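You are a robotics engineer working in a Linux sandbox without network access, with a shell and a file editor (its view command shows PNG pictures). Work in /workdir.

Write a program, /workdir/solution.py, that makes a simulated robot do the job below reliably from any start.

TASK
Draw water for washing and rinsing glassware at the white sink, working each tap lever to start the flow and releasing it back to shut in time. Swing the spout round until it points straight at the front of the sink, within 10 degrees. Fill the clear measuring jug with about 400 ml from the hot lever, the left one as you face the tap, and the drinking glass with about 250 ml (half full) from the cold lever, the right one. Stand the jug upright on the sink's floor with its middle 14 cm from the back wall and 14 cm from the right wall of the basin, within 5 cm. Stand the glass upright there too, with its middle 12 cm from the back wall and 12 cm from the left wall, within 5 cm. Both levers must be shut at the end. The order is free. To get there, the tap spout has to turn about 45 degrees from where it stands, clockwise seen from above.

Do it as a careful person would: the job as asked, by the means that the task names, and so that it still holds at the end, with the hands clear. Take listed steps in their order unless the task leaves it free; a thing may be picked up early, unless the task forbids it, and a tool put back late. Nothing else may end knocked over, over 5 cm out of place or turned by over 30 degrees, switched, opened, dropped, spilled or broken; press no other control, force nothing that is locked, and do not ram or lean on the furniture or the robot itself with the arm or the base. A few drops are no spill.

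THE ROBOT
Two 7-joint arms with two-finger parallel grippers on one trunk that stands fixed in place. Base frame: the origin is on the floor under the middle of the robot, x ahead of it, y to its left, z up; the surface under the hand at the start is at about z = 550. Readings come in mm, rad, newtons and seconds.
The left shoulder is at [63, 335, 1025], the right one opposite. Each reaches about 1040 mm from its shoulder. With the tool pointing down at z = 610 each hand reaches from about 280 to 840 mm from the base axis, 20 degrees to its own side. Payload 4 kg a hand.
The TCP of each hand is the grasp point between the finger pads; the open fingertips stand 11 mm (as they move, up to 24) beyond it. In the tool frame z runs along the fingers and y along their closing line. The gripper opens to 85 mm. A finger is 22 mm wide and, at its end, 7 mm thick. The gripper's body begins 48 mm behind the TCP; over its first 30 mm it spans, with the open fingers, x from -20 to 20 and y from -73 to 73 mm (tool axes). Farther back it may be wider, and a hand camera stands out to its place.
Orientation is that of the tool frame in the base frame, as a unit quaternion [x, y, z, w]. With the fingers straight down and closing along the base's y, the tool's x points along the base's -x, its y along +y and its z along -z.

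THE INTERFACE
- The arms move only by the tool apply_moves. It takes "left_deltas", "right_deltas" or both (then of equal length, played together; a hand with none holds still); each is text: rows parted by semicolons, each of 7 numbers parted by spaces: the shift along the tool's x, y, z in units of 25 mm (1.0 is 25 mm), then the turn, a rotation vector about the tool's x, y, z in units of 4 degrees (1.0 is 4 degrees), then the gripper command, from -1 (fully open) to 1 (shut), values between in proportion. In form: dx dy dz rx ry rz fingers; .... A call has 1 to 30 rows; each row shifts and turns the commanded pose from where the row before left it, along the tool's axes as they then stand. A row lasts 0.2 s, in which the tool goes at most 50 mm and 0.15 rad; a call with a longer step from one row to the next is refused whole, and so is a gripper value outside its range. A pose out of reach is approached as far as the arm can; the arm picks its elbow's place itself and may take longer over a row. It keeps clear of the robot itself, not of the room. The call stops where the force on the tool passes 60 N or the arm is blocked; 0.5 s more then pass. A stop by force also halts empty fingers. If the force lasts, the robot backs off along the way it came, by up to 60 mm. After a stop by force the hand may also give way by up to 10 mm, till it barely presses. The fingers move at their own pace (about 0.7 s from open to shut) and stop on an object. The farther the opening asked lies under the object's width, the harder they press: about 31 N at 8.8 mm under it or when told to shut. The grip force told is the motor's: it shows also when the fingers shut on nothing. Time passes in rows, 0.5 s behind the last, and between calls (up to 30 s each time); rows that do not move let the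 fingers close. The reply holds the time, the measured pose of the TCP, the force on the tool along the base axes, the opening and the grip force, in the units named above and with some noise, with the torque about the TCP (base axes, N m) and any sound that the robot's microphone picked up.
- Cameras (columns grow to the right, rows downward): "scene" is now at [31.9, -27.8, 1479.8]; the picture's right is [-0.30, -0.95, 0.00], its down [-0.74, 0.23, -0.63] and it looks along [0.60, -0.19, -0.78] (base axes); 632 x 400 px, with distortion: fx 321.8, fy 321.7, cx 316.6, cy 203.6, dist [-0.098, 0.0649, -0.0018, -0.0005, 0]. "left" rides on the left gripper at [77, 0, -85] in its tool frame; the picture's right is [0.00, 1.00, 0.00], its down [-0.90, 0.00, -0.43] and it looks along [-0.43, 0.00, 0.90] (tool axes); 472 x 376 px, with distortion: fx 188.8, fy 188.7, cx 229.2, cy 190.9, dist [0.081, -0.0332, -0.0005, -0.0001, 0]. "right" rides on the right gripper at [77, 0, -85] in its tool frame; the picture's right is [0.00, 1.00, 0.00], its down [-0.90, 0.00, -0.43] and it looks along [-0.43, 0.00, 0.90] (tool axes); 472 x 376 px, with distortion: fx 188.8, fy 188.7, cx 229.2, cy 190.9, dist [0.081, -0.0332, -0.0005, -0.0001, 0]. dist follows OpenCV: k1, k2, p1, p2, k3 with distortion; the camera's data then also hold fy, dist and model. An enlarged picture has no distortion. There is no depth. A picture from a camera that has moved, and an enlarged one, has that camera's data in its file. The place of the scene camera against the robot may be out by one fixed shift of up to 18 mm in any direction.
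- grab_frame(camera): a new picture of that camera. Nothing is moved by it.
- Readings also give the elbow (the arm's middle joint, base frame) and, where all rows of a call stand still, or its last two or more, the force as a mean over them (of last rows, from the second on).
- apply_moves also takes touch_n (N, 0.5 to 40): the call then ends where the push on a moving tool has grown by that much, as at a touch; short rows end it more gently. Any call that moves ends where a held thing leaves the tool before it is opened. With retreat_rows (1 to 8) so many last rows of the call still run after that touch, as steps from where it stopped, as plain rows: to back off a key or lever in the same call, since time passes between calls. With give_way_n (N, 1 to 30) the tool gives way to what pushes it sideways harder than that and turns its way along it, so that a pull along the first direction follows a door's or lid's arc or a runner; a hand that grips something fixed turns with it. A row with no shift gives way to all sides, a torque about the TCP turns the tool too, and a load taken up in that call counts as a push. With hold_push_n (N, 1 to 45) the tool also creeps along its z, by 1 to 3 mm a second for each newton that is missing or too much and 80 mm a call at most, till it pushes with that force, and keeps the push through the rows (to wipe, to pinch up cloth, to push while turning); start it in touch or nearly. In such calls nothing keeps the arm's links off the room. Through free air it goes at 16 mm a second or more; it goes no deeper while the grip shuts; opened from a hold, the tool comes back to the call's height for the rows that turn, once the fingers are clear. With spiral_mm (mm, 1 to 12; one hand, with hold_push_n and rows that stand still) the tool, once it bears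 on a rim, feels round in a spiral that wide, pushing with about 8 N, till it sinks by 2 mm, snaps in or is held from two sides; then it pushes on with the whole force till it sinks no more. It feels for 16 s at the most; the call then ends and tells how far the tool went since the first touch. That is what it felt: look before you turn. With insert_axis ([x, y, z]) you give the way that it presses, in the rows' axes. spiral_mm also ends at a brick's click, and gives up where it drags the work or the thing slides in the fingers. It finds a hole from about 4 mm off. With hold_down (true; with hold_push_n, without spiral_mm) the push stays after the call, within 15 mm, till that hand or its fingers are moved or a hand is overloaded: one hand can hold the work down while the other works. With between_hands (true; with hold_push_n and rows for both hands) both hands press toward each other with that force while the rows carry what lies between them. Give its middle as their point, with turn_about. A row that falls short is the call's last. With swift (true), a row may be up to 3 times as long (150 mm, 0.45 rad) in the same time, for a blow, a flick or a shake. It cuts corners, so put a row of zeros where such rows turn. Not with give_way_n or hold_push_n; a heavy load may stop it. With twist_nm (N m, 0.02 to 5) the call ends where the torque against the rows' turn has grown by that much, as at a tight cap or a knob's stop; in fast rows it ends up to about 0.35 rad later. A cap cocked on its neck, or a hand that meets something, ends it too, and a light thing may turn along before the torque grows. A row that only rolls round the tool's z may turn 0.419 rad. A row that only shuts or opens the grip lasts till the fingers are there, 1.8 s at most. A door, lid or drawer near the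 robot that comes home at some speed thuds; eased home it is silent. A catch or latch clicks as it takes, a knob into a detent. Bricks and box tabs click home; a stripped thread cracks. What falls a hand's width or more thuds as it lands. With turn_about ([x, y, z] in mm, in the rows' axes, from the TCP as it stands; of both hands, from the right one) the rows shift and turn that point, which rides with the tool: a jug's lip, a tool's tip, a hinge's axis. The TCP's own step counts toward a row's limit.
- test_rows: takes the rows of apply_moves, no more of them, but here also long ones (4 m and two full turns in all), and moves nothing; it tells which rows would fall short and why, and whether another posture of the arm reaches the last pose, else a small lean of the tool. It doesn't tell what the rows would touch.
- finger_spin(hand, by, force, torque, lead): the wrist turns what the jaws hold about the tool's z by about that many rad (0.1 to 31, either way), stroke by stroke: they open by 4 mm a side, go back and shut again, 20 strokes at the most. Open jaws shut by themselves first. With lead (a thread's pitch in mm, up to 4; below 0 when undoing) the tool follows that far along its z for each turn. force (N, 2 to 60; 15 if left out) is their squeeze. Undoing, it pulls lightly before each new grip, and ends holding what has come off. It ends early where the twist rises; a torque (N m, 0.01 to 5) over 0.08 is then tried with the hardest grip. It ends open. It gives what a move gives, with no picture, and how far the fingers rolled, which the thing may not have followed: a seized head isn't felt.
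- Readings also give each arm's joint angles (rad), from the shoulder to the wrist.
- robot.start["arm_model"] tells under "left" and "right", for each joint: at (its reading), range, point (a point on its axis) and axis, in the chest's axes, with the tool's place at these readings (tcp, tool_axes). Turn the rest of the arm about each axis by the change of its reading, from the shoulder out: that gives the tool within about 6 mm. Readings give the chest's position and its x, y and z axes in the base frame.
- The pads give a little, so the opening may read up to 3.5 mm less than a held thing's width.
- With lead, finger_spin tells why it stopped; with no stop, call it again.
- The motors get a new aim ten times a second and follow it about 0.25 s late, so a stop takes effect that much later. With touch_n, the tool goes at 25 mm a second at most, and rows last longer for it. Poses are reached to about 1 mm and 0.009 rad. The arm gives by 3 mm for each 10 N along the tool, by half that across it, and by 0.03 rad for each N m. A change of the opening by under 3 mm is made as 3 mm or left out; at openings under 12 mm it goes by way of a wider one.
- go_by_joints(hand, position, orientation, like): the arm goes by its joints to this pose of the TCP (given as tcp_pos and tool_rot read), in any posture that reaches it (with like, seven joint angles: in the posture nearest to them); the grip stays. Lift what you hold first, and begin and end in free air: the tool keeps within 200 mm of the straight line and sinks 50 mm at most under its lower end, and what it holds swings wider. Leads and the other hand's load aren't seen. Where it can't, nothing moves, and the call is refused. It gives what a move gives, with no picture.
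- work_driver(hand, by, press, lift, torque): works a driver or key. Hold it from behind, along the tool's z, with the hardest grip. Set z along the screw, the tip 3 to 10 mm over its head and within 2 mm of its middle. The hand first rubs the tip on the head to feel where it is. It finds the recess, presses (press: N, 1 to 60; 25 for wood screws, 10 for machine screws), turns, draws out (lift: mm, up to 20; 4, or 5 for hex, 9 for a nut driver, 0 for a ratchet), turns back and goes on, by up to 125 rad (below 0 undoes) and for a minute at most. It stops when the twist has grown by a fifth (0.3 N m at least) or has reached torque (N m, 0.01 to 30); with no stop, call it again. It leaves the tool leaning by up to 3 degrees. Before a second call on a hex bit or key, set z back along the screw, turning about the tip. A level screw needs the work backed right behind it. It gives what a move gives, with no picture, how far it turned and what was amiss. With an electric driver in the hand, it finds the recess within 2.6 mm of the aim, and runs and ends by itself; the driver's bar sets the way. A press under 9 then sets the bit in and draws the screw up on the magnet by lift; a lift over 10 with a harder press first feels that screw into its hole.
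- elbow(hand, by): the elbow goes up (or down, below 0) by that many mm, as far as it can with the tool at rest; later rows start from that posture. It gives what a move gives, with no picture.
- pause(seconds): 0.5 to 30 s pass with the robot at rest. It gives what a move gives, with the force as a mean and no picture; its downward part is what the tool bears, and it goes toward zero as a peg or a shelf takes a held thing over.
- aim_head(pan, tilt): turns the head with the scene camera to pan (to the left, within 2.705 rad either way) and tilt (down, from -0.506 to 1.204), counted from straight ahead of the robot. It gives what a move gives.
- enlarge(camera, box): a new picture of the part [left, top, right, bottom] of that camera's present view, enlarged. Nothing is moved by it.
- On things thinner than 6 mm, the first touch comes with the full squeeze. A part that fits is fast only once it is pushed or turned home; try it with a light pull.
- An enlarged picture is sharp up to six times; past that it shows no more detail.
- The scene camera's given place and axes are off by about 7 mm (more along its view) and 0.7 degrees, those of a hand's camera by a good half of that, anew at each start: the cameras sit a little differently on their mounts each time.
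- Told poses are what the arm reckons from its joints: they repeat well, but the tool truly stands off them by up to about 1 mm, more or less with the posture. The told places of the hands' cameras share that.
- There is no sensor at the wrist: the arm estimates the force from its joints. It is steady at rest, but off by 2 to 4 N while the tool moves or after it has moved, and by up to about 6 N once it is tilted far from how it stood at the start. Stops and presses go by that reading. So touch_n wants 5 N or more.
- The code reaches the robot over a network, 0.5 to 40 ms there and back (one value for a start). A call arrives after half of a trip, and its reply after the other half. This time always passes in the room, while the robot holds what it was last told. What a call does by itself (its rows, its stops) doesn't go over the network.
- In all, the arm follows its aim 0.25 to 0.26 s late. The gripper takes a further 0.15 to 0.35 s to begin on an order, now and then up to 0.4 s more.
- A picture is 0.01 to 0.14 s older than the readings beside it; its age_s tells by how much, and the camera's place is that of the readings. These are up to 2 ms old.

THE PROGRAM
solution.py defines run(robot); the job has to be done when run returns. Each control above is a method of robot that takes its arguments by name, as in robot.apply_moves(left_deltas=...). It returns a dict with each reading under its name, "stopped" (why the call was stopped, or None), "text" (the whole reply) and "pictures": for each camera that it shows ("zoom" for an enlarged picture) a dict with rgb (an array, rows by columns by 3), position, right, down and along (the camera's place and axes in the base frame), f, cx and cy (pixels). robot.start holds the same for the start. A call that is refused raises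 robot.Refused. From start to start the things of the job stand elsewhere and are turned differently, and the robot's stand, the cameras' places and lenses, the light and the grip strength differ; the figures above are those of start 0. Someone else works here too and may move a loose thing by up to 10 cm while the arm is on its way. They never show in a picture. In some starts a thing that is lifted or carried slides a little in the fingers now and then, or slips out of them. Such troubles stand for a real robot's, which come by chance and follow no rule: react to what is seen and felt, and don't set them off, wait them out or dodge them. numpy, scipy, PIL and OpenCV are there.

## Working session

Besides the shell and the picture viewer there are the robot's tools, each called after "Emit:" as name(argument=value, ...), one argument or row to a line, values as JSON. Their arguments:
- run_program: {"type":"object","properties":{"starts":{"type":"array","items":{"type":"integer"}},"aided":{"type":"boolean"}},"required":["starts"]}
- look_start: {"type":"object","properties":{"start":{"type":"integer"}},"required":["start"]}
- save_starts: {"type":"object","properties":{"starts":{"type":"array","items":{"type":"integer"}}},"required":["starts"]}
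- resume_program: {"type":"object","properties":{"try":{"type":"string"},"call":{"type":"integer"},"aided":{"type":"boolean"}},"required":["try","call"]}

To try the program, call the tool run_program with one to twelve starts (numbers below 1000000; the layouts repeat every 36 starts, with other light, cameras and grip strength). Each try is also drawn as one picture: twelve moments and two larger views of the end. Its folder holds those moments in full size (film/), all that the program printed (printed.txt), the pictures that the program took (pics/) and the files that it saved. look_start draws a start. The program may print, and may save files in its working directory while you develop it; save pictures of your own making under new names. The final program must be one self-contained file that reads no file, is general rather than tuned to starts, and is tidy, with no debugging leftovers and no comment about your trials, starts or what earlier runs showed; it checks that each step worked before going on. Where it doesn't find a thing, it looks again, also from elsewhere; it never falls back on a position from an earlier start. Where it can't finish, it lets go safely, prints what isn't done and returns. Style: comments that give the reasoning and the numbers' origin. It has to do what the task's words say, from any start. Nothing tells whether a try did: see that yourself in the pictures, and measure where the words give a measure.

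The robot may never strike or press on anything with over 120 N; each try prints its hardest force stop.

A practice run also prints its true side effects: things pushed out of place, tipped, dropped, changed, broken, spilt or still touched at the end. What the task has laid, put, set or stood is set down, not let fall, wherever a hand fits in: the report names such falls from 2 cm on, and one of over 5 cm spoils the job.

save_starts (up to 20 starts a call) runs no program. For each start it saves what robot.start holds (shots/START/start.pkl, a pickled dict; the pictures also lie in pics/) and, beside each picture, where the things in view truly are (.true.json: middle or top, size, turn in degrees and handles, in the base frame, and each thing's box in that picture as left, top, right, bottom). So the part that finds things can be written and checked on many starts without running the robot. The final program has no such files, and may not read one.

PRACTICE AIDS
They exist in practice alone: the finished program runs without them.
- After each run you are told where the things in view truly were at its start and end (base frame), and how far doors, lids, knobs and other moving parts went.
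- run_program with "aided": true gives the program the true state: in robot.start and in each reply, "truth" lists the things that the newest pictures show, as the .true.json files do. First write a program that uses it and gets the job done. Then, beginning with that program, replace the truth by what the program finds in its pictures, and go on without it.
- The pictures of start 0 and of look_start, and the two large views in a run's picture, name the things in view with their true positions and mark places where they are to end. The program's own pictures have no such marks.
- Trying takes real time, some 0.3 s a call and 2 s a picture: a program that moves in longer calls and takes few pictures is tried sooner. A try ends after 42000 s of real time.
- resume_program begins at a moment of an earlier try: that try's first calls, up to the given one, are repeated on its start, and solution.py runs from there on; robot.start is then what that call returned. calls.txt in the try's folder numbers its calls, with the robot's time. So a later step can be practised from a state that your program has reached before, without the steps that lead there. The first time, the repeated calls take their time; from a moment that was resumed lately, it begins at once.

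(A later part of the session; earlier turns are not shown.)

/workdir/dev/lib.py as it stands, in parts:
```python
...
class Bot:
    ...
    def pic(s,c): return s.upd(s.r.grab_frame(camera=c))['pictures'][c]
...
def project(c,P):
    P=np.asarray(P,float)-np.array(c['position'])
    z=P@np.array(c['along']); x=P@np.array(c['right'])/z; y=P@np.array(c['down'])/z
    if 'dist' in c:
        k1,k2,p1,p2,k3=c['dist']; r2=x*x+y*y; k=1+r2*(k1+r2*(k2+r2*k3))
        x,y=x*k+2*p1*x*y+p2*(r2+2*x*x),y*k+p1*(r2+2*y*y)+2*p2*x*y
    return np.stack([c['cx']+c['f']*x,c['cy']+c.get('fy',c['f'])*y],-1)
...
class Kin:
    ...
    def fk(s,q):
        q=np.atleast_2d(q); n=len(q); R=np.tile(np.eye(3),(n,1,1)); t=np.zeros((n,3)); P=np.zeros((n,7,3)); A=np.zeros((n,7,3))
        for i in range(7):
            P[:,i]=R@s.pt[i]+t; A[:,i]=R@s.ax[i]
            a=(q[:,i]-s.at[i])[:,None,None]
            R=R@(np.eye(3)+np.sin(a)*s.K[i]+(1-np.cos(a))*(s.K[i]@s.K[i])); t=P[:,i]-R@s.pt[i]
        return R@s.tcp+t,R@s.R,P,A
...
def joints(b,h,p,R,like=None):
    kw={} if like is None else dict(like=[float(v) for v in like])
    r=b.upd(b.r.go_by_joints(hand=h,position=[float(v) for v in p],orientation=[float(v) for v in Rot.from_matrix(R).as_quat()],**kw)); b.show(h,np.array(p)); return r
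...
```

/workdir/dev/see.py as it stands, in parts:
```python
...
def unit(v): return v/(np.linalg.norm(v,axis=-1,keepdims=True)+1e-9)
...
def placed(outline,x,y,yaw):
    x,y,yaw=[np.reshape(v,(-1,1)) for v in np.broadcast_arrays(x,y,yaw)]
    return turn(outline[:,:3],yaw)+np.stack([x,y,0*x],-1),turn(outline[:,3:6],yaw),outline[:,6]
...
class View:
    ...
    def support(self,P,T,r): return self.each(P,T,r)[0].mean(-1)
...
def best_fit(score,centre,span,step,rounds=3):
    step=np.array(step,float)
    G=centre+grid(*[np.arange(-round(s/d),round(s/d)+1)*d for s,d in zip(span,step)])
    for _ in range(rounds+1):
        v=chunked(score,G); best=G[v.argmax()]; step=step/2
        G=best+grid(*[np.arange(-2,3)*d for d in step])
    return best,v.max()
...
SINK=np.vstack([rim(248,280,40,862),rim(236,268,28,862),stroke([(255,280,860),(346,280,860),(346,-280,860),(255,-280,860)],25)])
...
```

View /tmp/m.png

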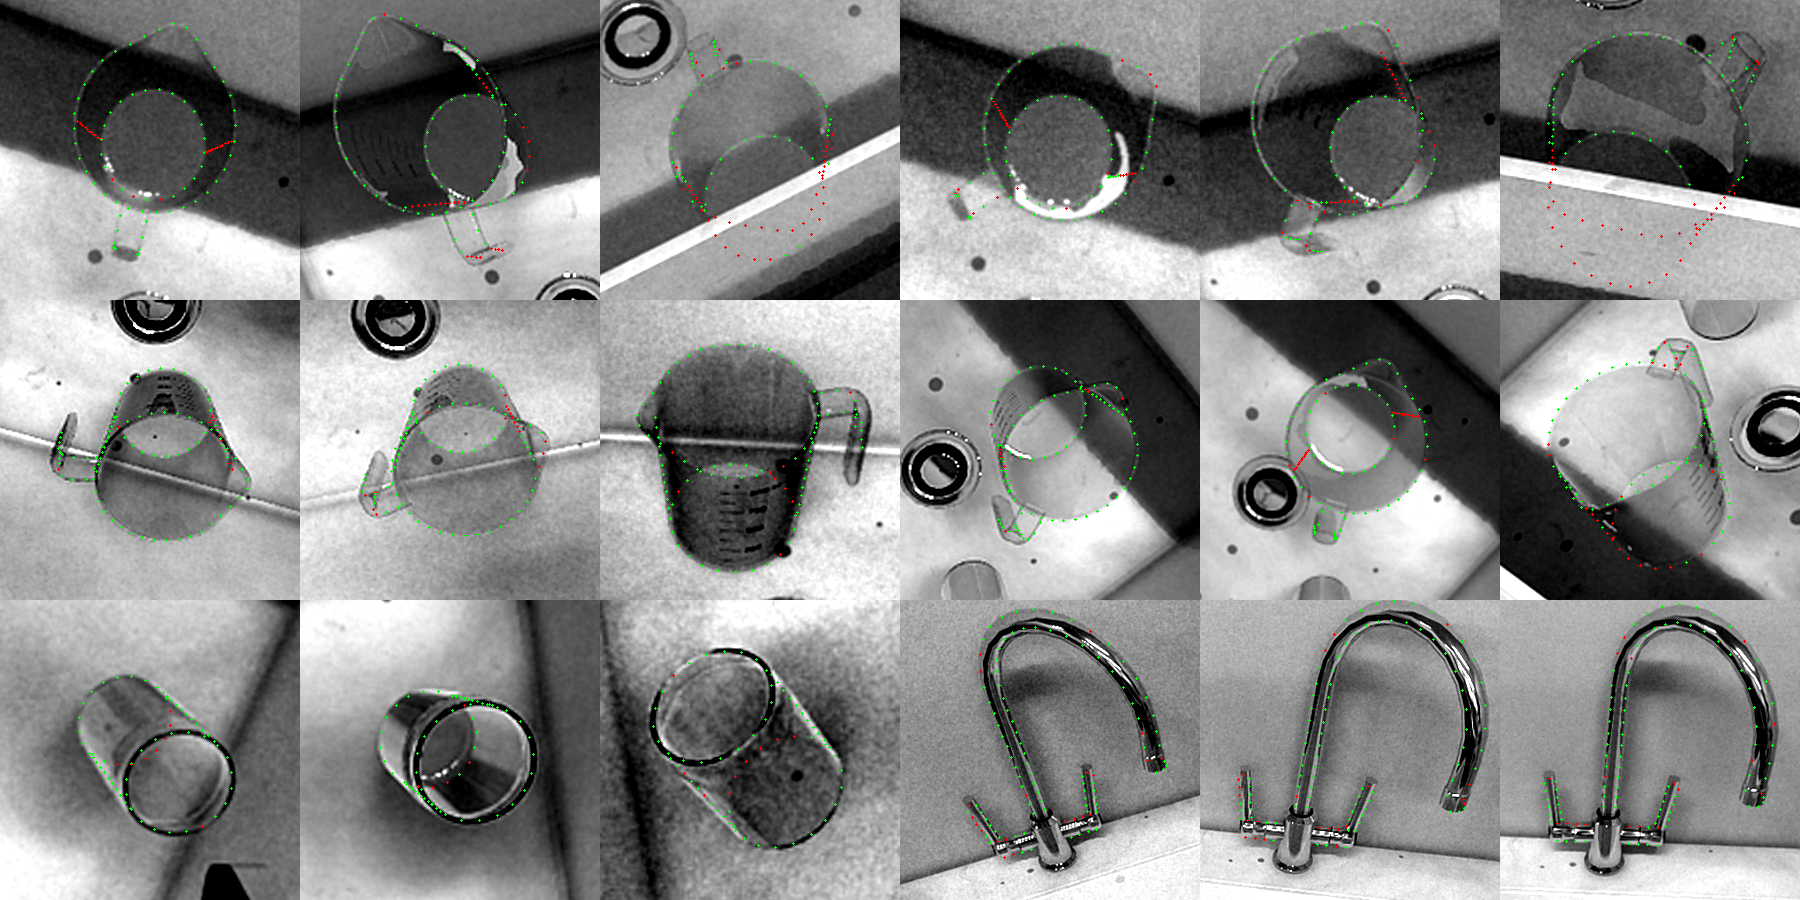

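```bash
cd /workdir; cat > solution.py <<'E'
import sys; sys.path.insert(0,'/workdir/dev')
from lib import *
def run(robot):
    b=Bot(robot); K=Kin(robot.start,'right')
    q=np.array([0.3,0.5,0.6,1.9,-1.6,0.9,0.6]); p,R,_,_=K.fk(q)
    r=joints(b,'right',p[0],R[0],q); print(r['text'][:200])
    c=b.pic('scene'); pickle.dump((robot.start,b.last,c),open('data.pkl','wb'))
E
```

```text
(no output)
```

Emit:
run_program(
  starts=[15],
)

```text
start 15: the program ran to its end; ended at 7 s after 2 calls; force stops 0; side effects: none; picture: runs/008_start15/film.png
truly, at the start (base frame, mm): tap spout middle [790.0, -55.0, 1130.0], turned to 45.0 degrees (shut 0.0, open 60.0); measuring jug middle [436.0, 40.0, 622.0], turned 44.0 degrees; utility sink inside top [543.0, 0.0, 550.0], turned -90.0 degrees; drinking glass middle [651.0, 173.0, 624.0], turned -93.0 degrees
truly, at the end (base frame, mm): tap spout middle [790.0, -55.0, 1130.0], turned to 45.0 degrees (shut 0.0, open 60.0); measuring jug middle [436.0, 40.0, 622.0], turned 44.0 degrees; utility sink inside top [543.0, 0.0, 550.0], turned -90.0 degrees; drinking glass middle [651.0, 173.0, 624.0], turned -93.0 degrees; cold tap middle [845.0, -64.0, 931.0], turned to 0.0 degrees (shut 0.0, open 85.0); hot tap middle [845.0, 64.0, 931.0], turned to 0.0 degrees (shut 0.0, open 85.0)
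truly, parts that move: tap spout turns from 0 (shut) to 60 (open) degrees: 45 at the start, 45 to 45 on the way, 45 at the end; cold tap turns from 0 (shut) to 85 (open) degrees: 0 at the start, 0 to 0 on the way, 0 at the end; hot tap turns from 0 (shut) to 85 (open) degrees: 0 at the start, 0 to 0 on the way, 0 at the end
t6.5 right p [ 656.5 -222.2  996.4] err [-0.18 -0.16 -0.29] F [-1.9, 0.3, 2.7]  M [-0.14, 0.02, -0.24] w 85.2 0.1 q [0.258, 0.49, 0.541, 1.899, -1.592, 0.874, 0.606] el [256.0, -285.0, 1394.0]  
t: 6.5
left_tcp_pos: [327.1, 185.5, 1203.4]
left_tool_rot: [0.0, 1.0, 0.0, -0.001]
left_wrist_force: [0.4, 0.7, -3.1]
left_moment: [-0.12, 0.03, -0.09]
left_width: 85.2
left_finger_force: 0.0
left_joi
```

```bash
cd /workdir; cat > dev/t4.py <<'E'
import sys,glob; sys.path.insert(0,'/workdir/dev')
from lib import *
run=sorted(glob.glob('runs/008*'))[0]
st,last,c=pickle.load(open(run+'/data.pkl','rb'))
from see import *
v=View(c);P,T,r=placed(SINK,543,0,0)
s_,q=best_fit(lambda G:v.support(P-G[:,None],T,r),np.zeros(3),[48]*3,[4]*3); c['position']=c['position']+s_
def hand(w):
    f=[(0,s*y,z,r) for s in(1,-1) for y,z,r in((w/2+4,13-w/7,11),(w/2+10,-15-w/9,16),(w/4+32,-42-w/12,21),(45,-76,23))]
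    return np.array(f+[(0,0,-75,27),(0,0,-105,42),(0,0,-145,42),(0,0,-190,42),(0,0,-230,42),(0,0,-270,45),(82,0,-97,25),(56,25,-157,28),(56,-25,-157,28)])
def spheres(K,q):
    p,R,P,A=[x[0] for x in K.fk(q)]; H=hand(85)
    S=list(H[:,:3]@R.T+p); r=list(H[:,3])
    for t in np.linspace(0,1,6): S.append(P[5]+(P[3]-P[5])*t); r.append(58 if t==0 else 72 if t==1 else 50)
    for t in np.linspace(.2,.8,4): S.append(P[3]+(P[1]-P[3])*t); r.append(58)
    return np.array(S),np.array(r)
K={h:Kin(st,h) for h in('left','right')}
im=cv2.resize(cv2.convertScaleAbs(c['rgb'][...,::-1],alpha=1.8),None,fx=2,fy=2,interpolation=cv2.INTER_CUBIC)
for h in K:
    S,r=spheres(K[h],np.array(last[h+'_joint angles']))
    for s,rr in zip(S,r):
        d=s-c['position']; 
        if d@c['along']<100: continue
        a=unit(np.cross(d,[0,0,1]));b=unit(np.cross(d,a));t=np.linspace(0,2*np.pi,30)[:,None]
        uv=project(c,s+rr*(a*np.cos(t)+b*np.sin(t)))*2+.5
        if np.abs(uv).max()<3000: cv2.polylines(im,[uv.astype(np.int32)],True,(0,255,0),1)
q0=np.array(st['right_joint angles']);q1=np.array(last['right_joint angles'])
path=K['right'].fk(q0+np.linspace(0,1,30)[:,None]*(q1-q0))[0]
fs=sorted(glob.glob(run+'/film/*.png'));print(fs)
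fr=[]
for f in [fs[i] for i in(2,4,6,8)]:
    g=cv2.convertScaleAbs(cv2.imread(f),alpha=1.8)
    cv2.polylines(g,[project(c,path).astype(np.int32)],False,(0,0,255),1); fr.append(g[:250,300:616])
cv2.imwrite('/tmp/m.png',np.vstack([im,np.hstack(fr)]))
E
python3 dev/t4.py
```

```text
['runs/008_start15/film/00_0s.png', 'runs/008_start15/film/01_0s.png', 'runs/008_start15/film/02_6s.png', 'runs/008_start15/film/03_6s.png', 'runs/008_start15/film/04_6s.png', 'runs/008_start15/film/05_6s.png', 'runs/008_start15/film/06_6s.png', 'runs/008_start15/film/07_6s.png', 'runs/008_start15/film/08_6s.png', 'runs/008_start15/film/09_6s.png', 'runs/008_start15/film/10_7s.png', 'runs/008_start15/film/11_7s.png']
```

View /tmp/m.png

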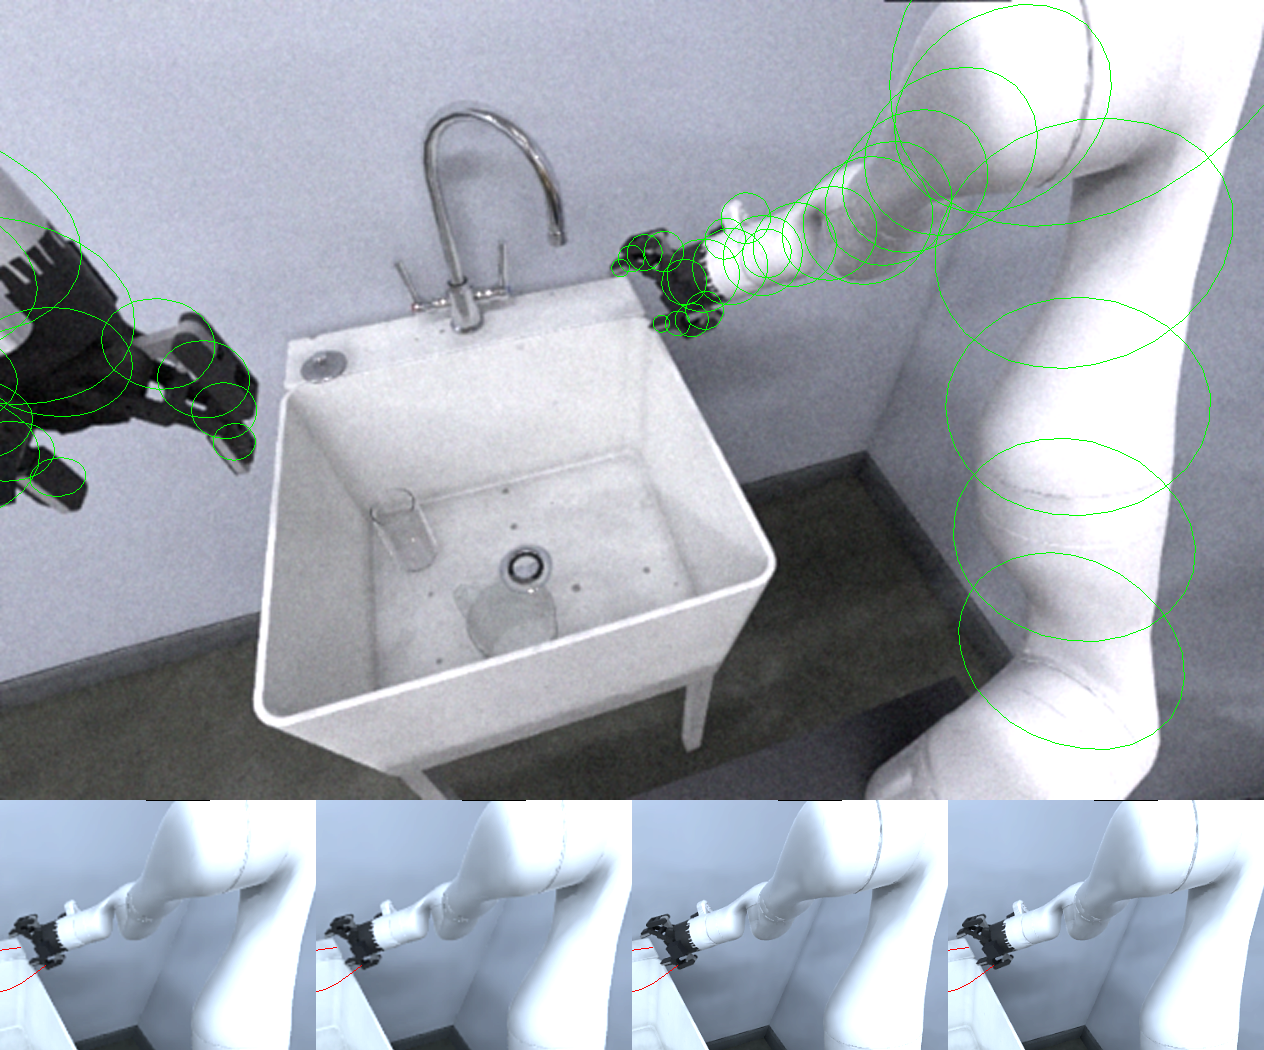

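```bash
cd /workdir; ls; ls dev runs; cat dev/lib.py
```

```text
dev
mont.py
pics
runs
shots
solution.py
start0
summ.py
dev:
__pycache__
geo.py
lib.py
see.py
t1.py
t2.py
t3.py
t4.py

runs:
003_start1
004_start2
005_start2
006_start2
007_start36
007_start37
007_start41
007_start50
007_start51
007_start52
007_start60
007_start66
008_start15
import numpy as np, cv2, json, pickle
from scipy.spatial.transform import Rotation as Rot
np.set_printoptions(precision=2, suppress=True, linewidth=170)
DOWN=np.diag([-1.,1.,-1.])
def rz(d): return Rot.from_euler('z',d,degrees=True).as_matrix()
def ry(d): return Rot.from_euler('y',d,degrees=True).as_matrix()
def rx(d): return Rot.from_euler('x',d,degrees=True).as_matrix()
def tool(az,tilt,roll=0):
    """fingers point down, leaning by tilt toward azimuth az; camera on the low side"""
    return rz(az)@ry(-tilt)@DOWN@rz(roll)
def grip_cmd(w): return float(np.clip(1-2*w/85.,-1,1))
class Bot:
    def __init__(s,robot):
        s.r=robot; s.last=robot.start; s.g={'left':-1,'right':-1}
        s.truth={}
        s.upd(robot.start)
        for h in s.g:
            if s.last[h+'_finger_force']>5: s.g[h]=1
            else: s.g[h]=grip_cmd(s.last[h+'_width'])
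    def upd(s,r):
        if 'left_tcp_pos' in r: s.last=r
        for t in r.get('truth',[]) or []: s.truth[t['name']]=t
        return r
    def pose(s,h):
        return np.array(s.last[h+'_tcp_pos'],float), Rot.from_quat(s.last[h+'_tool_rot']).as_matrix()
    def rows(s,h,way,step=40,ang=0.12,start=None):
        p,R=start or s.pose(h); out=[]
        for q,Q in way:
            q=np.array(q,float); Q=R if Q is None else Q
            rv=Rot.from_matrix(R.T@Q).as_rotvec()
            n=max(1,int(np.ceil(max(np.linalg.norm(q-p)/step,np.linalg.norm(rv)/ang))))
            d=(q-p)/n; dR=Rot.from_rotvec(rv/n).as_matrix()
            for i in range(n):
                out.append(np.r_[R.T@d/25,np.degrees(rv/n)/4,s.g[h]]); R=R@dR
            p=q
        return out
    def txt(s,rows): return '; '.join(' '.join('%.4f'%v for v in r) for r in rows)
    def go(s,h,way,step=40,ang=0.12,quiet=False,**kw):
        rows=s.rows(h,way,step,ang)
        for i in range(0,len(rows),30):
            r=s.upd(s.r.apply_moves(**{h+'_deltas':s.txt(rows[i:i+30])},**kw))
            if r['stopped']: break
        if not quiet: s.show(h,np.array(way[-1][0]))
        return r
    def show(s,h,aim=None):
        r=s.last; p,R=s.pose(h)
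        print('t%.1f'%r['t'],h,'p',p,'' if aim is None else 'err %s'%(p-aim),'F',r[h+'_wrist_force'],r.get(h+'_mean force',''),'M',r[h+'_moment'],'w',r[h+'_width'],r[h+'_finger_force'],'q',r[h+'_joint angles'],'el',r[h+'_elbow'],'STOP '+str(r['stopped']) if r['stopped'] else '',{k:v for k,v in r.items() if 'sound' in k or 'hear' in k} or '')
    def grip(s,h,w):
        s.g[h]=grip_cmd(w)
        r=s.upd(s.r.apply_moves(**{h+'_deltas':'0 0 0 0 0 0 %.3f'%s.g[h]})); s.show(h); return r
    def pic(s,c): return s.upd(s.r.grab_frame(camera=c))['pictures'][c]
    def zoom(s,c,box): return s.upd(s.r.enlarge(camera=c,box=[int(v) for v in box]))['pictures']['zoom']
    def sink(s):
        t=s.truth['utility sink inside']; yaw=t['yaw']+90
        return np.array([t['top'][0],t['top'][1],0.]),yaw
def project(c,P):
    P=np.asarray(P,float)-np.array(c['position'])
    z=P@np.array(c['along']); x=P@np.array(c['right'])/z; y=P@np.array(c['down'])/z
    if 'dist' in c:
        k1,k2,p1,p2,k3=c['dist']; r2=x*x+y*y; k=1+r2*(k1+r2*(k2+r2*k3))
        x,y=x*k+2*p1*x*y+p2*(r2+2*x*x),y*k+p1*(r2+2*y*y)+2*p2*x*y
    return np.stack([c['cx']+c['f']*x,c['cy']+c.get('fy',c['f'])*y],-1)
def ray(c,uv):
    uv=np.asarray(uv,float).reshape(-1,1,2)
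    K=np.array([[c['f'],0,c['cx']],[0,c.get('fy',c['f']),c['cy']],[0,0,1]])
    n=cv2.undistortPoints(uv,K,np.array(c.get('dist',[0,0,0,0,0]),float)).reshape(-1,2)
    d=n[:,:1]*np.array(c['right'])+n[:,1:]*np.array(c['down'])+np.array(c['along'])
    return d/np.linalg.norm(d,axis=1,keepdims=True)
def onplane(c,uv,z):
    d=ray(c,uv); p=np.array(c['position']); return p+d*((z-p[2])/d[:,2:])
def loadpic(f):
    c=json.load(open(f[:-4]+'.json')); c['rgb']=cv2.imread(f)[...,::-1].copy(); return c
def tri(obs):
    A=np.zeros((3,3));b=np.zeros(3);L=[]
    for c,uv in obs:
        d=ray(c,uv)[0];M=np.eye(3)-np.outer(d,d);A+=M;b+=M@np.array(c['position']);L.append((M,np.array(c['position'])))
    X=np.linalg.solve(A,b); return X,[round(float(np.linalg.norm(M@(X-p))),1) for M,p in L]

def skew(a): return np.array([[0,-a[2],a[1]],[a[2],0,-a[0]],[-a[1],a[0],0]])
class Kin:
    def __init__(s,start,h):
        m=start['arm_model'][h]; C=np.array(start['chest axes']).T; o=np.array(start['chest position'])
        s.at=np.array(m['at']); s.lo,s.hi=np.array(m['range']).T
        s.pt=np.array(m['point'])@C.T+o; ax=np.array(m['axis'])@C.T; s.ax=ax/np.linalg.norm(ax,axis=1,keepdims=True)
        s.tcp=C@np.array(m['tcp'])+o; s.R=Rot.from_matrix(C@np.array(m['tool_axes']).T).as_matrix()
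        s.K=np.array([skew(a) for a in s.ax])
    def fk(s,q):
        q=np.atleast_2d(q); n=len(q); R=np.tile(np.eye(3),(n,1,1)); t=np.zeros((n,3)); P=np.zeros((n,7,3)); A=np.zeros((n,7,3))
        for i in range(7):
            P[:,i]=R@s.pt[i]+t; A[:,i]=R@s.ax[i]
            a=(q[:,i]-s.at[i])[:,None,None]
            R=R@(np.eye(3)+np.sin(a)*s.K[i]+(1-np.cos(a))*(s.K[i]@s.K[i])); t=P[:,i]-R@s.pt[i]
        return R@s.tcp+t,R@s.R,P,A
    def ik(s,q,p,Q,it=40,margin=0.02):
        q=np.atleast_2d(q).copy()
        for k in range(it+1):
            t,R,P,A=s.fk(q)
            e=np.c_[(p-t)/300,Rot.from_matrix(Q@R.transpose(0,2,1)).as_rotvec()]
            if k==it: break
            J=np.concatenate([np.cross(A,t[:,None]-P)/300,A],2).transpose(0,2,1)
            dq=(J.transpose(0,2,1)@np.linalg.solve(J@J.transpose(0,2,1)+1e-3*np.eye(6),e[...,None]))[...,0]
            dq*=np.minimum(1,0.5/(np.abs(dq).max(1,keepdims=True)+1e-9))
            q=np.clip(q+dq,s.lo+margin,s.hi-margin)
        return q,np.linalg.norm(e,axis=1)<0.004
    def all(s,p,Q,n=200):
        q=np.random.default_rng(0).uniform(s.lo,s.hi,(n,7)); q,ok=s.ik(q,p,Q,60); return q[ok]
def joints(b,h,p,R,like=None):
    kw={} if like is None else dict(like=[float(v) for v in like])
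    r=b.upd(b.r.go_by_joints(hand=h,position=[float(v) for v in p],orientation=[float(v) for v in Rot.from_matrix(R).as_quat()],**kw)); b.show(h,np.array(p)); return r
def best(b,K,h,p,R):
    q=K.all(p,R); cur=np.array(b.last[h+'_joint angles'])
    el=K.fk(q)[2][:,3]
    cost=np.linalg.norm(q-cur,axis=1)-el[:,2]/100-3*np.minimum(np.minimum(q-K.lo,K.hi-q).min(1),0.5)
    return q[np.argmin(cost)]
def across(zdir,rod,up=1):
    z=np.array(zdir,float); z/=np.linalg.norm(z); y=np.cross(z,rod)*up; y/=np.linalg.norm(y); return np.c_[np.cross(y,z),y,z]
def shot(s):
    d=pickle.load(open(f'/workdir/shots/{s}/start.pkl','rb')); th={}
    for c in ['scene','left','right']:
        for t in json.load(open(f'/workdir/shots/{s}/pics/000_{c}.true.json'))['things']: th.setdefault(t['name'],t)
    return d,th
def sinkof(th):
    t=th['utility sink inside']; return np.array([t['top'][0],t['top'][1],0.]),t['yaw']+90
def samp(im,uv):
    sh=uv.shape[:-1]; uv=uv.reshape(-1,2).astype(np.float32); n=len(uv); pad=(-n)%1024
    uv=np.vstack([uv,np.zeros((pad,2),np.float32)]).reshape(-1,1024,2)
    return cv2.remap(im,uv,None,cv2.INTER_LINEAR,borderMode=cv2.BORDER_CONSTANT,borderValue=0).ravel()[:n].reshape(sh)
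```

```bash
cd /workdir; cat dev/see.py; cat dev/t1.py; cat dev/t3.py; cat solution.py; cat summ.py
```

```text
import numpy as np, cv2
from scipy.spatial.transform import Rotation
UP=np.array([0.,0.,1.])
def unit(v): return v/(np.linalg.norm(v,axis=-1,keepdims=True)+1e-9)
def turn(v,yaw):
    """v turned about the vertical by yaw degrees (broadcasts)."""
    c,s=np.cos(np.radians(yaw)),np.sin(np.radians(yaw))
    x,y=c*v[...,0]-s*v[...,1],s*v[...,0]+c*v[...,1]
    return np.stack([x,y,np.broadcast_to(v[...,2],x.shape)],-1)
def stroke(corners,piece,radius=0.):
    """rows: middle, run, radius"""
    corners=np.array(corners,float); rows=[]
    for a,b in zip(corners,corners[1:]):
        n=max(1,round(np.linalg.norm(b-a)/piece))
        rows+=[np.r_[a+(b-a)*(i+.5)/n,(b-a)/n,radius] for i in range(n)]
    return np.array(rows)
def tube(corners,piece,radius): return np.vstack([stroke(corners,piece,r) for r in(radius,-radius)])
def arc(r,z,a0=0,a1=360,n=32,cx=0,cy=0):
    a=np.radians(np.linspace(a0,a1,n+1)); return np.c_[cx+r*np.cos(a),cy+r*np.sin(a),a*0+z]
def placed(outline,x,y,yaw):
    x,y,yaw=[np.reshape(v,(-1,1)) for v in np.broadcast_arrays(x,y,yaw)]
    return turn(outline[:,:3],yaw)+np.stack([x,y,0*x],-1),turn(outline[:,3:6],yaw),outline[:,6]
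ND=12
def edge_evidence(grey,sa=1.0,sl=3.5,c=1.0):
    y,x=np.mgrid[-9:10,-9:10].astype(np.float32); E=[]
    for a in np.arange(ND)*np.pi/ND:
        along,across=x*np.cos(a)+y*np.sin(a),y*np.cos(a)-x*np.sin(a)
        bell=np.exp(-along**2/(2*sl**2)-across**2/(2*sa**2))
        ridge=bell*(across**2-(bell*across**2).sum()/bell.sum())
        parts=[cv2.filter2D(grey,-1,k) for k in(bell*across,ridge)]
        E.append(np.hypot(*[p/(np.median(np.abs(p))+1e-6) for p in parts]))
    E=np.array(E); E/=np.median(E)
    E/=cv2.GaussianBlur(E.mean(0),(0,0),3)+c
    return (E-E.mean(0).mean()).astype(np.float32)
class View:
    def __init__(self,pic,shift=0.,shrink=1,**kw):
        self.eye=np.array(pic['position'])+shift; self.axes=np.array([pic[k] for k in('right','down','along')])
        self.f=np.array([pic['f'],pic.get('fy',pic['f'])])/shrink; self.c=(np.array([pic['cx'],pic['cy']])+.5)/shrink-.5
        self.dist=pic.get('dist'); g=pic['rgb'].astype(np.float32).mean(2)
        if shrink>1: g=cv2.resize(g,None,fx=1/shrink,fy=1/shrink,interpolation=cv2.INTER_AREA)
        self.h,self.w=g.shape; self.grey=g
        self.E=edge_evidence(np.sqrt(g+4),**kw).reshape(-1,self.w)
    def pixels(self,P):
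        q=((P-self.eye)@self.axes.T).astype(np.float32); xy=q[...,:2]/np.maximum(q[...,2:],1)
        if self.dist is not None:
            r2=np.minimum((xy**2).sum(-1,keepdims=True),2.6); xy=xy*(1+r2*(self.dist[0]+r2*self.dist[1]))
        return xy*self.f.astype(np.float32)+self.c.astype(np.float32)
    def each(self,P,T,r):
        if np.any(r): P=P+r[:,None]*unit(np.cross(T,P-self.eye))
        a,b=self.pixels(P-T/2),self.pixels(P+T/2); m,d=(a+b)/2,b-a
        k=np.rint(np.arctan2(d[...,1],d[...,0])*(ND/np.pi))%ND
        ok=(m[...,0]>2)&(m[...,0]<self.w-3)&(m[...,1]>2)&(m[...,1]<self.h-3)
        return cv2.remap(self.E,m[...,0].astype(np.float32),(m[...,1]+k*self.h).astype(np.float32),cv2.INTER_LINEAR)*ok,P,np.hypot(d[...,0],d[...,1])
    def support(self,P,T,r): return self.each(P,T,r)[0].mean(-1)
def grid(*axes): return np.stack(np.meshgrid(*axes,indexing='ij'),-1).reshape(-1,len(axes))
def chunked(score,G): return np.concatenate([score(G[i:i+2000]) for i in range(0,len(G),2000)])
def best_fit(score,centre,span,step,rounds=3):
    step=np.array(step,float)
    G=centre+grid(*[np.arange(-round(s/d),round(s/d)+1)*d for s,d in zip(span,step)])
    for _ in range(rounds+1):
        v=chunked(score,G); best=G[v.argmax()]; step=step/2
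        G=best+grid(*[np.arange(-2,3)*d for d in step])
    return best,v.max()
def rim(hu,hv,r,z):
    return np.vstack([stroke([(hu-r,s*hv,z),(r-hu,s*hv,z)],25) for s in(1,-1)]+[stroke([(-hu,hv-r,z),(-hu,r-hv,z)],25)]+[stroke(arc(r,z,90*k,90*k+90,3,r-hu,s*(hv-r)),25) for k,s in((1,1),(2,-1))])
SINK=np.vstack([rim(248,280,40,862),rim(236,268,28,862),stroke([(255,280,860),(346,280,860),(346,-280,860),(255,-280,860)],25)])
PADS=np.vstack([stroke(np.array(c)*[1,s,1],3) for s in(1,-1) for c in([(-11,42.5,-24),(-11,42.5,11),(11,42.5,11),(11,49.5,11)],[(11,43.5,9),(11,43.5,-26)],[(11,49.5,9),(11,49.5,-24)])])
def calib(pic,p,R,pads=PADS):
    v=View(pic)
    return best_fit(lambda G:v.support((pads[:,:3]-G[:,None])@R.T+p,pads[:,3:6]@R.T,pads[:,6]),np.zeros(3),[10]*3,[1]*3,2)
import sys,time; sys.path.insert(0,'/workdir/dev')
from lib import *
from see import *
import see
A=[];B=[];SH=[]
for s in range(36):
    d,th=shot(s);O,yaw=sinkof(th); t0=time.time(); T=np.r_[O[:2],yaw]
    v=View(d['pictures']['scene'],shrink=3)
    c,sc=best_fit(lambda G:v.support(*placed(SINK,*G.T)),np.array([550.,0,0]),[250,330,66],[12,12,3])
    vs=[];vr=[];o=''
    for h in('left','right'):
        p=np.array(d[h+'_tcp_pos']);R=Rot.from_quat(d[h+'_tool_rot']).as_matrix()
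        sh,q=calib(d['pictures'][h],p,R); o+=' %s %.1f'%(sh,q); SH.append(sh)
        vs.append(View(d['pictures'][h],R@sh)); vr.append(View(d['pictures'][h]))
    f,q=best_fit(lambda G:sum(v.support(*placed(SINK,*G.T)) for v in vs),c,[48,48,4],[3,3,1])
    g,q2=best_fit(lambda G:sum(v.support(*placed(SINK,*G.T)) for v in vr),c,[48,48,4],[3,3,1])
    A.append(f-T);B.append(g-T)
    print(s,c-T,'%.2f'%sc,f-T,'%.2f'%q,g-T,'%.2f'%q2,o,'%.1fs'%(time.time()-t0))
print(np.mean(A,0),np.std(A,0),np.mean(B,0),np.std(B,0),np.mean(SH,0),np.std(SH,0))
import sys,time,glob; sys.path.insert(0,'/workdir/dev')
from lib import *
from see import *
from scipy.optimize import minimize
D=pickle.load(open('/tmp/D.pkl','rb'))
def jug(p):
    r1,r0,lip,a,hl,hz,zt,off=p
    rimpts=np.vstack([[[-lip,0,695],[-lip+4,9,695]],arc(r1,695,180-a,-180+a,26),[[-lip+4,-9,695],[-lip,0,695]]])
    side=np.vstack([np.r_[0,0,z,0,0,12,s*(r0+(r1-r0)*(z-550)/145)] for z in np.arange(560,690,12) for s in(1,-1)])
    hd=np.vstack([stroke([(r1,s*10,zt),(hl-12,s*10,zt),(hl-4,s*10,zt-10),(hl,s*10,hz)],10) for s in(1,-1)])
    o=np.vstack([stroke(rimpts,12),stroke(arc(r0,551,n=24),30),side,hd]); o[:,0]-=off; return o
def glass(p):
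    r1,r0,z1,z0=p
    side=np.vstack([np.r_[0,0,z,0,0,12,s*(r0+(r1-r0)*(z-550)/145)] for z in np.arange(560,690,12) for s in(1,-1)])
    return np.vstack([stroke(arc(r1,z1,n=20),30),stroke(arc(r0,z0,n=20),30),side])
def tap(p,ang=45):
    R,zc,zo,r=p
    a=np.radians(np.linspace(0,180,17)); line=np.vstack([[0,0,945],np.c_[-R+R*np.cos(a),0*a,zc+R*np.sin(a)],[-2*R,0,zo]])
    o=np.vstack([tube(turn(line,ang),15,r),stroke(turn(arc(13,zo,100,260,4,-2*R,0),0)@rz(ang).T,30)]+[tube([(0,s*65,922),(0,s*75,990)],12,6.5) for s in(1,-1)]+[tube([(0,s*22,910),(0,s*70,910)],12,11) for s in(1,-1)]+[stroke([(0,s*68,990),(0,s*82,990)],15) for s in(1,-1)]); o[:,0]+=302; return o
def fit(name,model,p0,steps):
    p=np.array(p0,float)
    for it in range(3):
        o=model(p); items=[]
        for d in D:
            if name=='tap': x,y,yaw=d['O'][0],d['O'][1],d['yaw']; vs=[d['tap']]
            else: t=d['truth'][name];x,y,yaw=t['centre'][0],t['centre'][1],t['yaw']; vs=d['views']
            for v in vs:
                if name=='tap':
                    P,T,r=placed(o,x,y,yaw); g,q=best_fit(lambda G:v.support(P+(G@v.axes[:2])[:,None],T,r),np.zeros(2),[12,12],[1,1],1); v.eye=v.eye-g@v.axes[:2]; items.append((v,x,y,yaw,q,g))
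                else:
                    g,q=best_fit(lambda G:v.support(*placed(o,G[:,0],G[:,1],yaw)),np.array([x,y]),[10,10],[1,1],1); items.append((v,g[0],g[1],yaw,q,rz(-yaw)[:2,:2]@(g-[x,y])))
        print(name,p,np.mean([i[4] for i in items]),'resid',np.median([i[5] for i in items],0),np.std([i[5] for i in items],0))
        for k,s in enumerate(steps):
            if not s: continue
            c=p[k]+np.arange(-8,9)*s; sc=[]
            for x in c:
                pp=p.copy();pp[k]=x;o=model(pp);sc.append(sum(v.support(*placed(o,a,b,w))[0] for v,a,b,w,*_ in items))
            p[k]=c[np.argmax(sc)]
    return p,items
pj,ij=fit('measuring jug',jug,[60,50,73,50,99,600,688,13],[.5,.5,1,2,1,3,1,0])
pg,ig=fit('drinking glass',glass,[35,34,698,551],[.4,.4,1,1])
pt,it=fit('tap',tap,[95,1120,1063,11],[.5,1.5,1.5,.3])
print(pj,pg,pt)
def draw(v,o,x,y,yaw,half):
    P,T,r=placed(o,x,y,yaw); e,P,_=v.each(P,T,r); uv=v.pixels(P)[0]; g=v.grey; 
    c=uv.mean(0); M=np.array([[150/half,0,150-c[0]*150/half],[0,150/half,150-c[1]*150/half]]); g=cv2.warpAffine(g,M,(300,300),flags=cv2.INTER_CUBIC,borderMode=cv2.BORDER_REPLICATE)
    lo,hi=np.percentile(g,[2,98]); im=cv2.cvtColor(np.clip((g-lo)*255/(hi-lo),0,255).astype(np.uint8),cv2.COLOR_GRAY2BGR)
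    for (a,b),ee in zip(uv@M[:,:2].T+M[:,2],e[0]): cv2.circle(im,(int(a+.5),int(b+.5)),1,(0,255,0) if ee>.5 else (0,0,255),-1)
    return im
rows=[np.hstack([draw(v,jug(pj),x,y,w,75) for v,x,y,w,*_ in ij[k:k+6]]) for k in(0,6)]
rows.append(np.hstack([draw(v,glass(pg),x,y,w,55) for v,x,y,w,*_ in ig[:3]]+[draw(v,tap(pt),x,y,w,130) for v,x,y,w,*_ in it[:3]]))
cv2.imwrite('/tmp/m.png',np.vstack(rows))
import sys; sys.path.insert(0,'/workdir/dev')
from lib import *
def run(robot):
    b=Bot(robot); K=Kin(robot.start,'right')
    q=np.array([0.3,0.5,0.6,1.9,-1.6,0.9,0.6]); p,R,_,_=K.fk(q)
    r=joints(b,'right',p[0],R[0],q); print(r['text'][:200])
    c=b.pic('scene'); pickle.dump((robot.start,b.last,c),open('data.pkl','wb'))
import json,pickle,glob,sys
for s in range(36):
    th={}
    for c in ['scene','left','right']:
        for t in json.load(open(f'shots/{s}/pics/000_{c}.true.json'))['things']:
            th.setdefault(t['name'],t)
    d=pickle.load(open(f'shots/{s}/start.pkl','rb'))
    print(s,'L',d['left_tcp_pos'],'R',d['right_tcp_pos'],d['head pan, tilt'],d['chest position'], d['left_tool_rot'],d['right_tool_rot'])
    for n,t in th.items():
        t=dict(t);t.pop('box',0);t.pop('name')
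        print('   ',n,' '.join(f'{k}={v}' for k,v in t.items() if k not in('moves','axis','tilt')))
```

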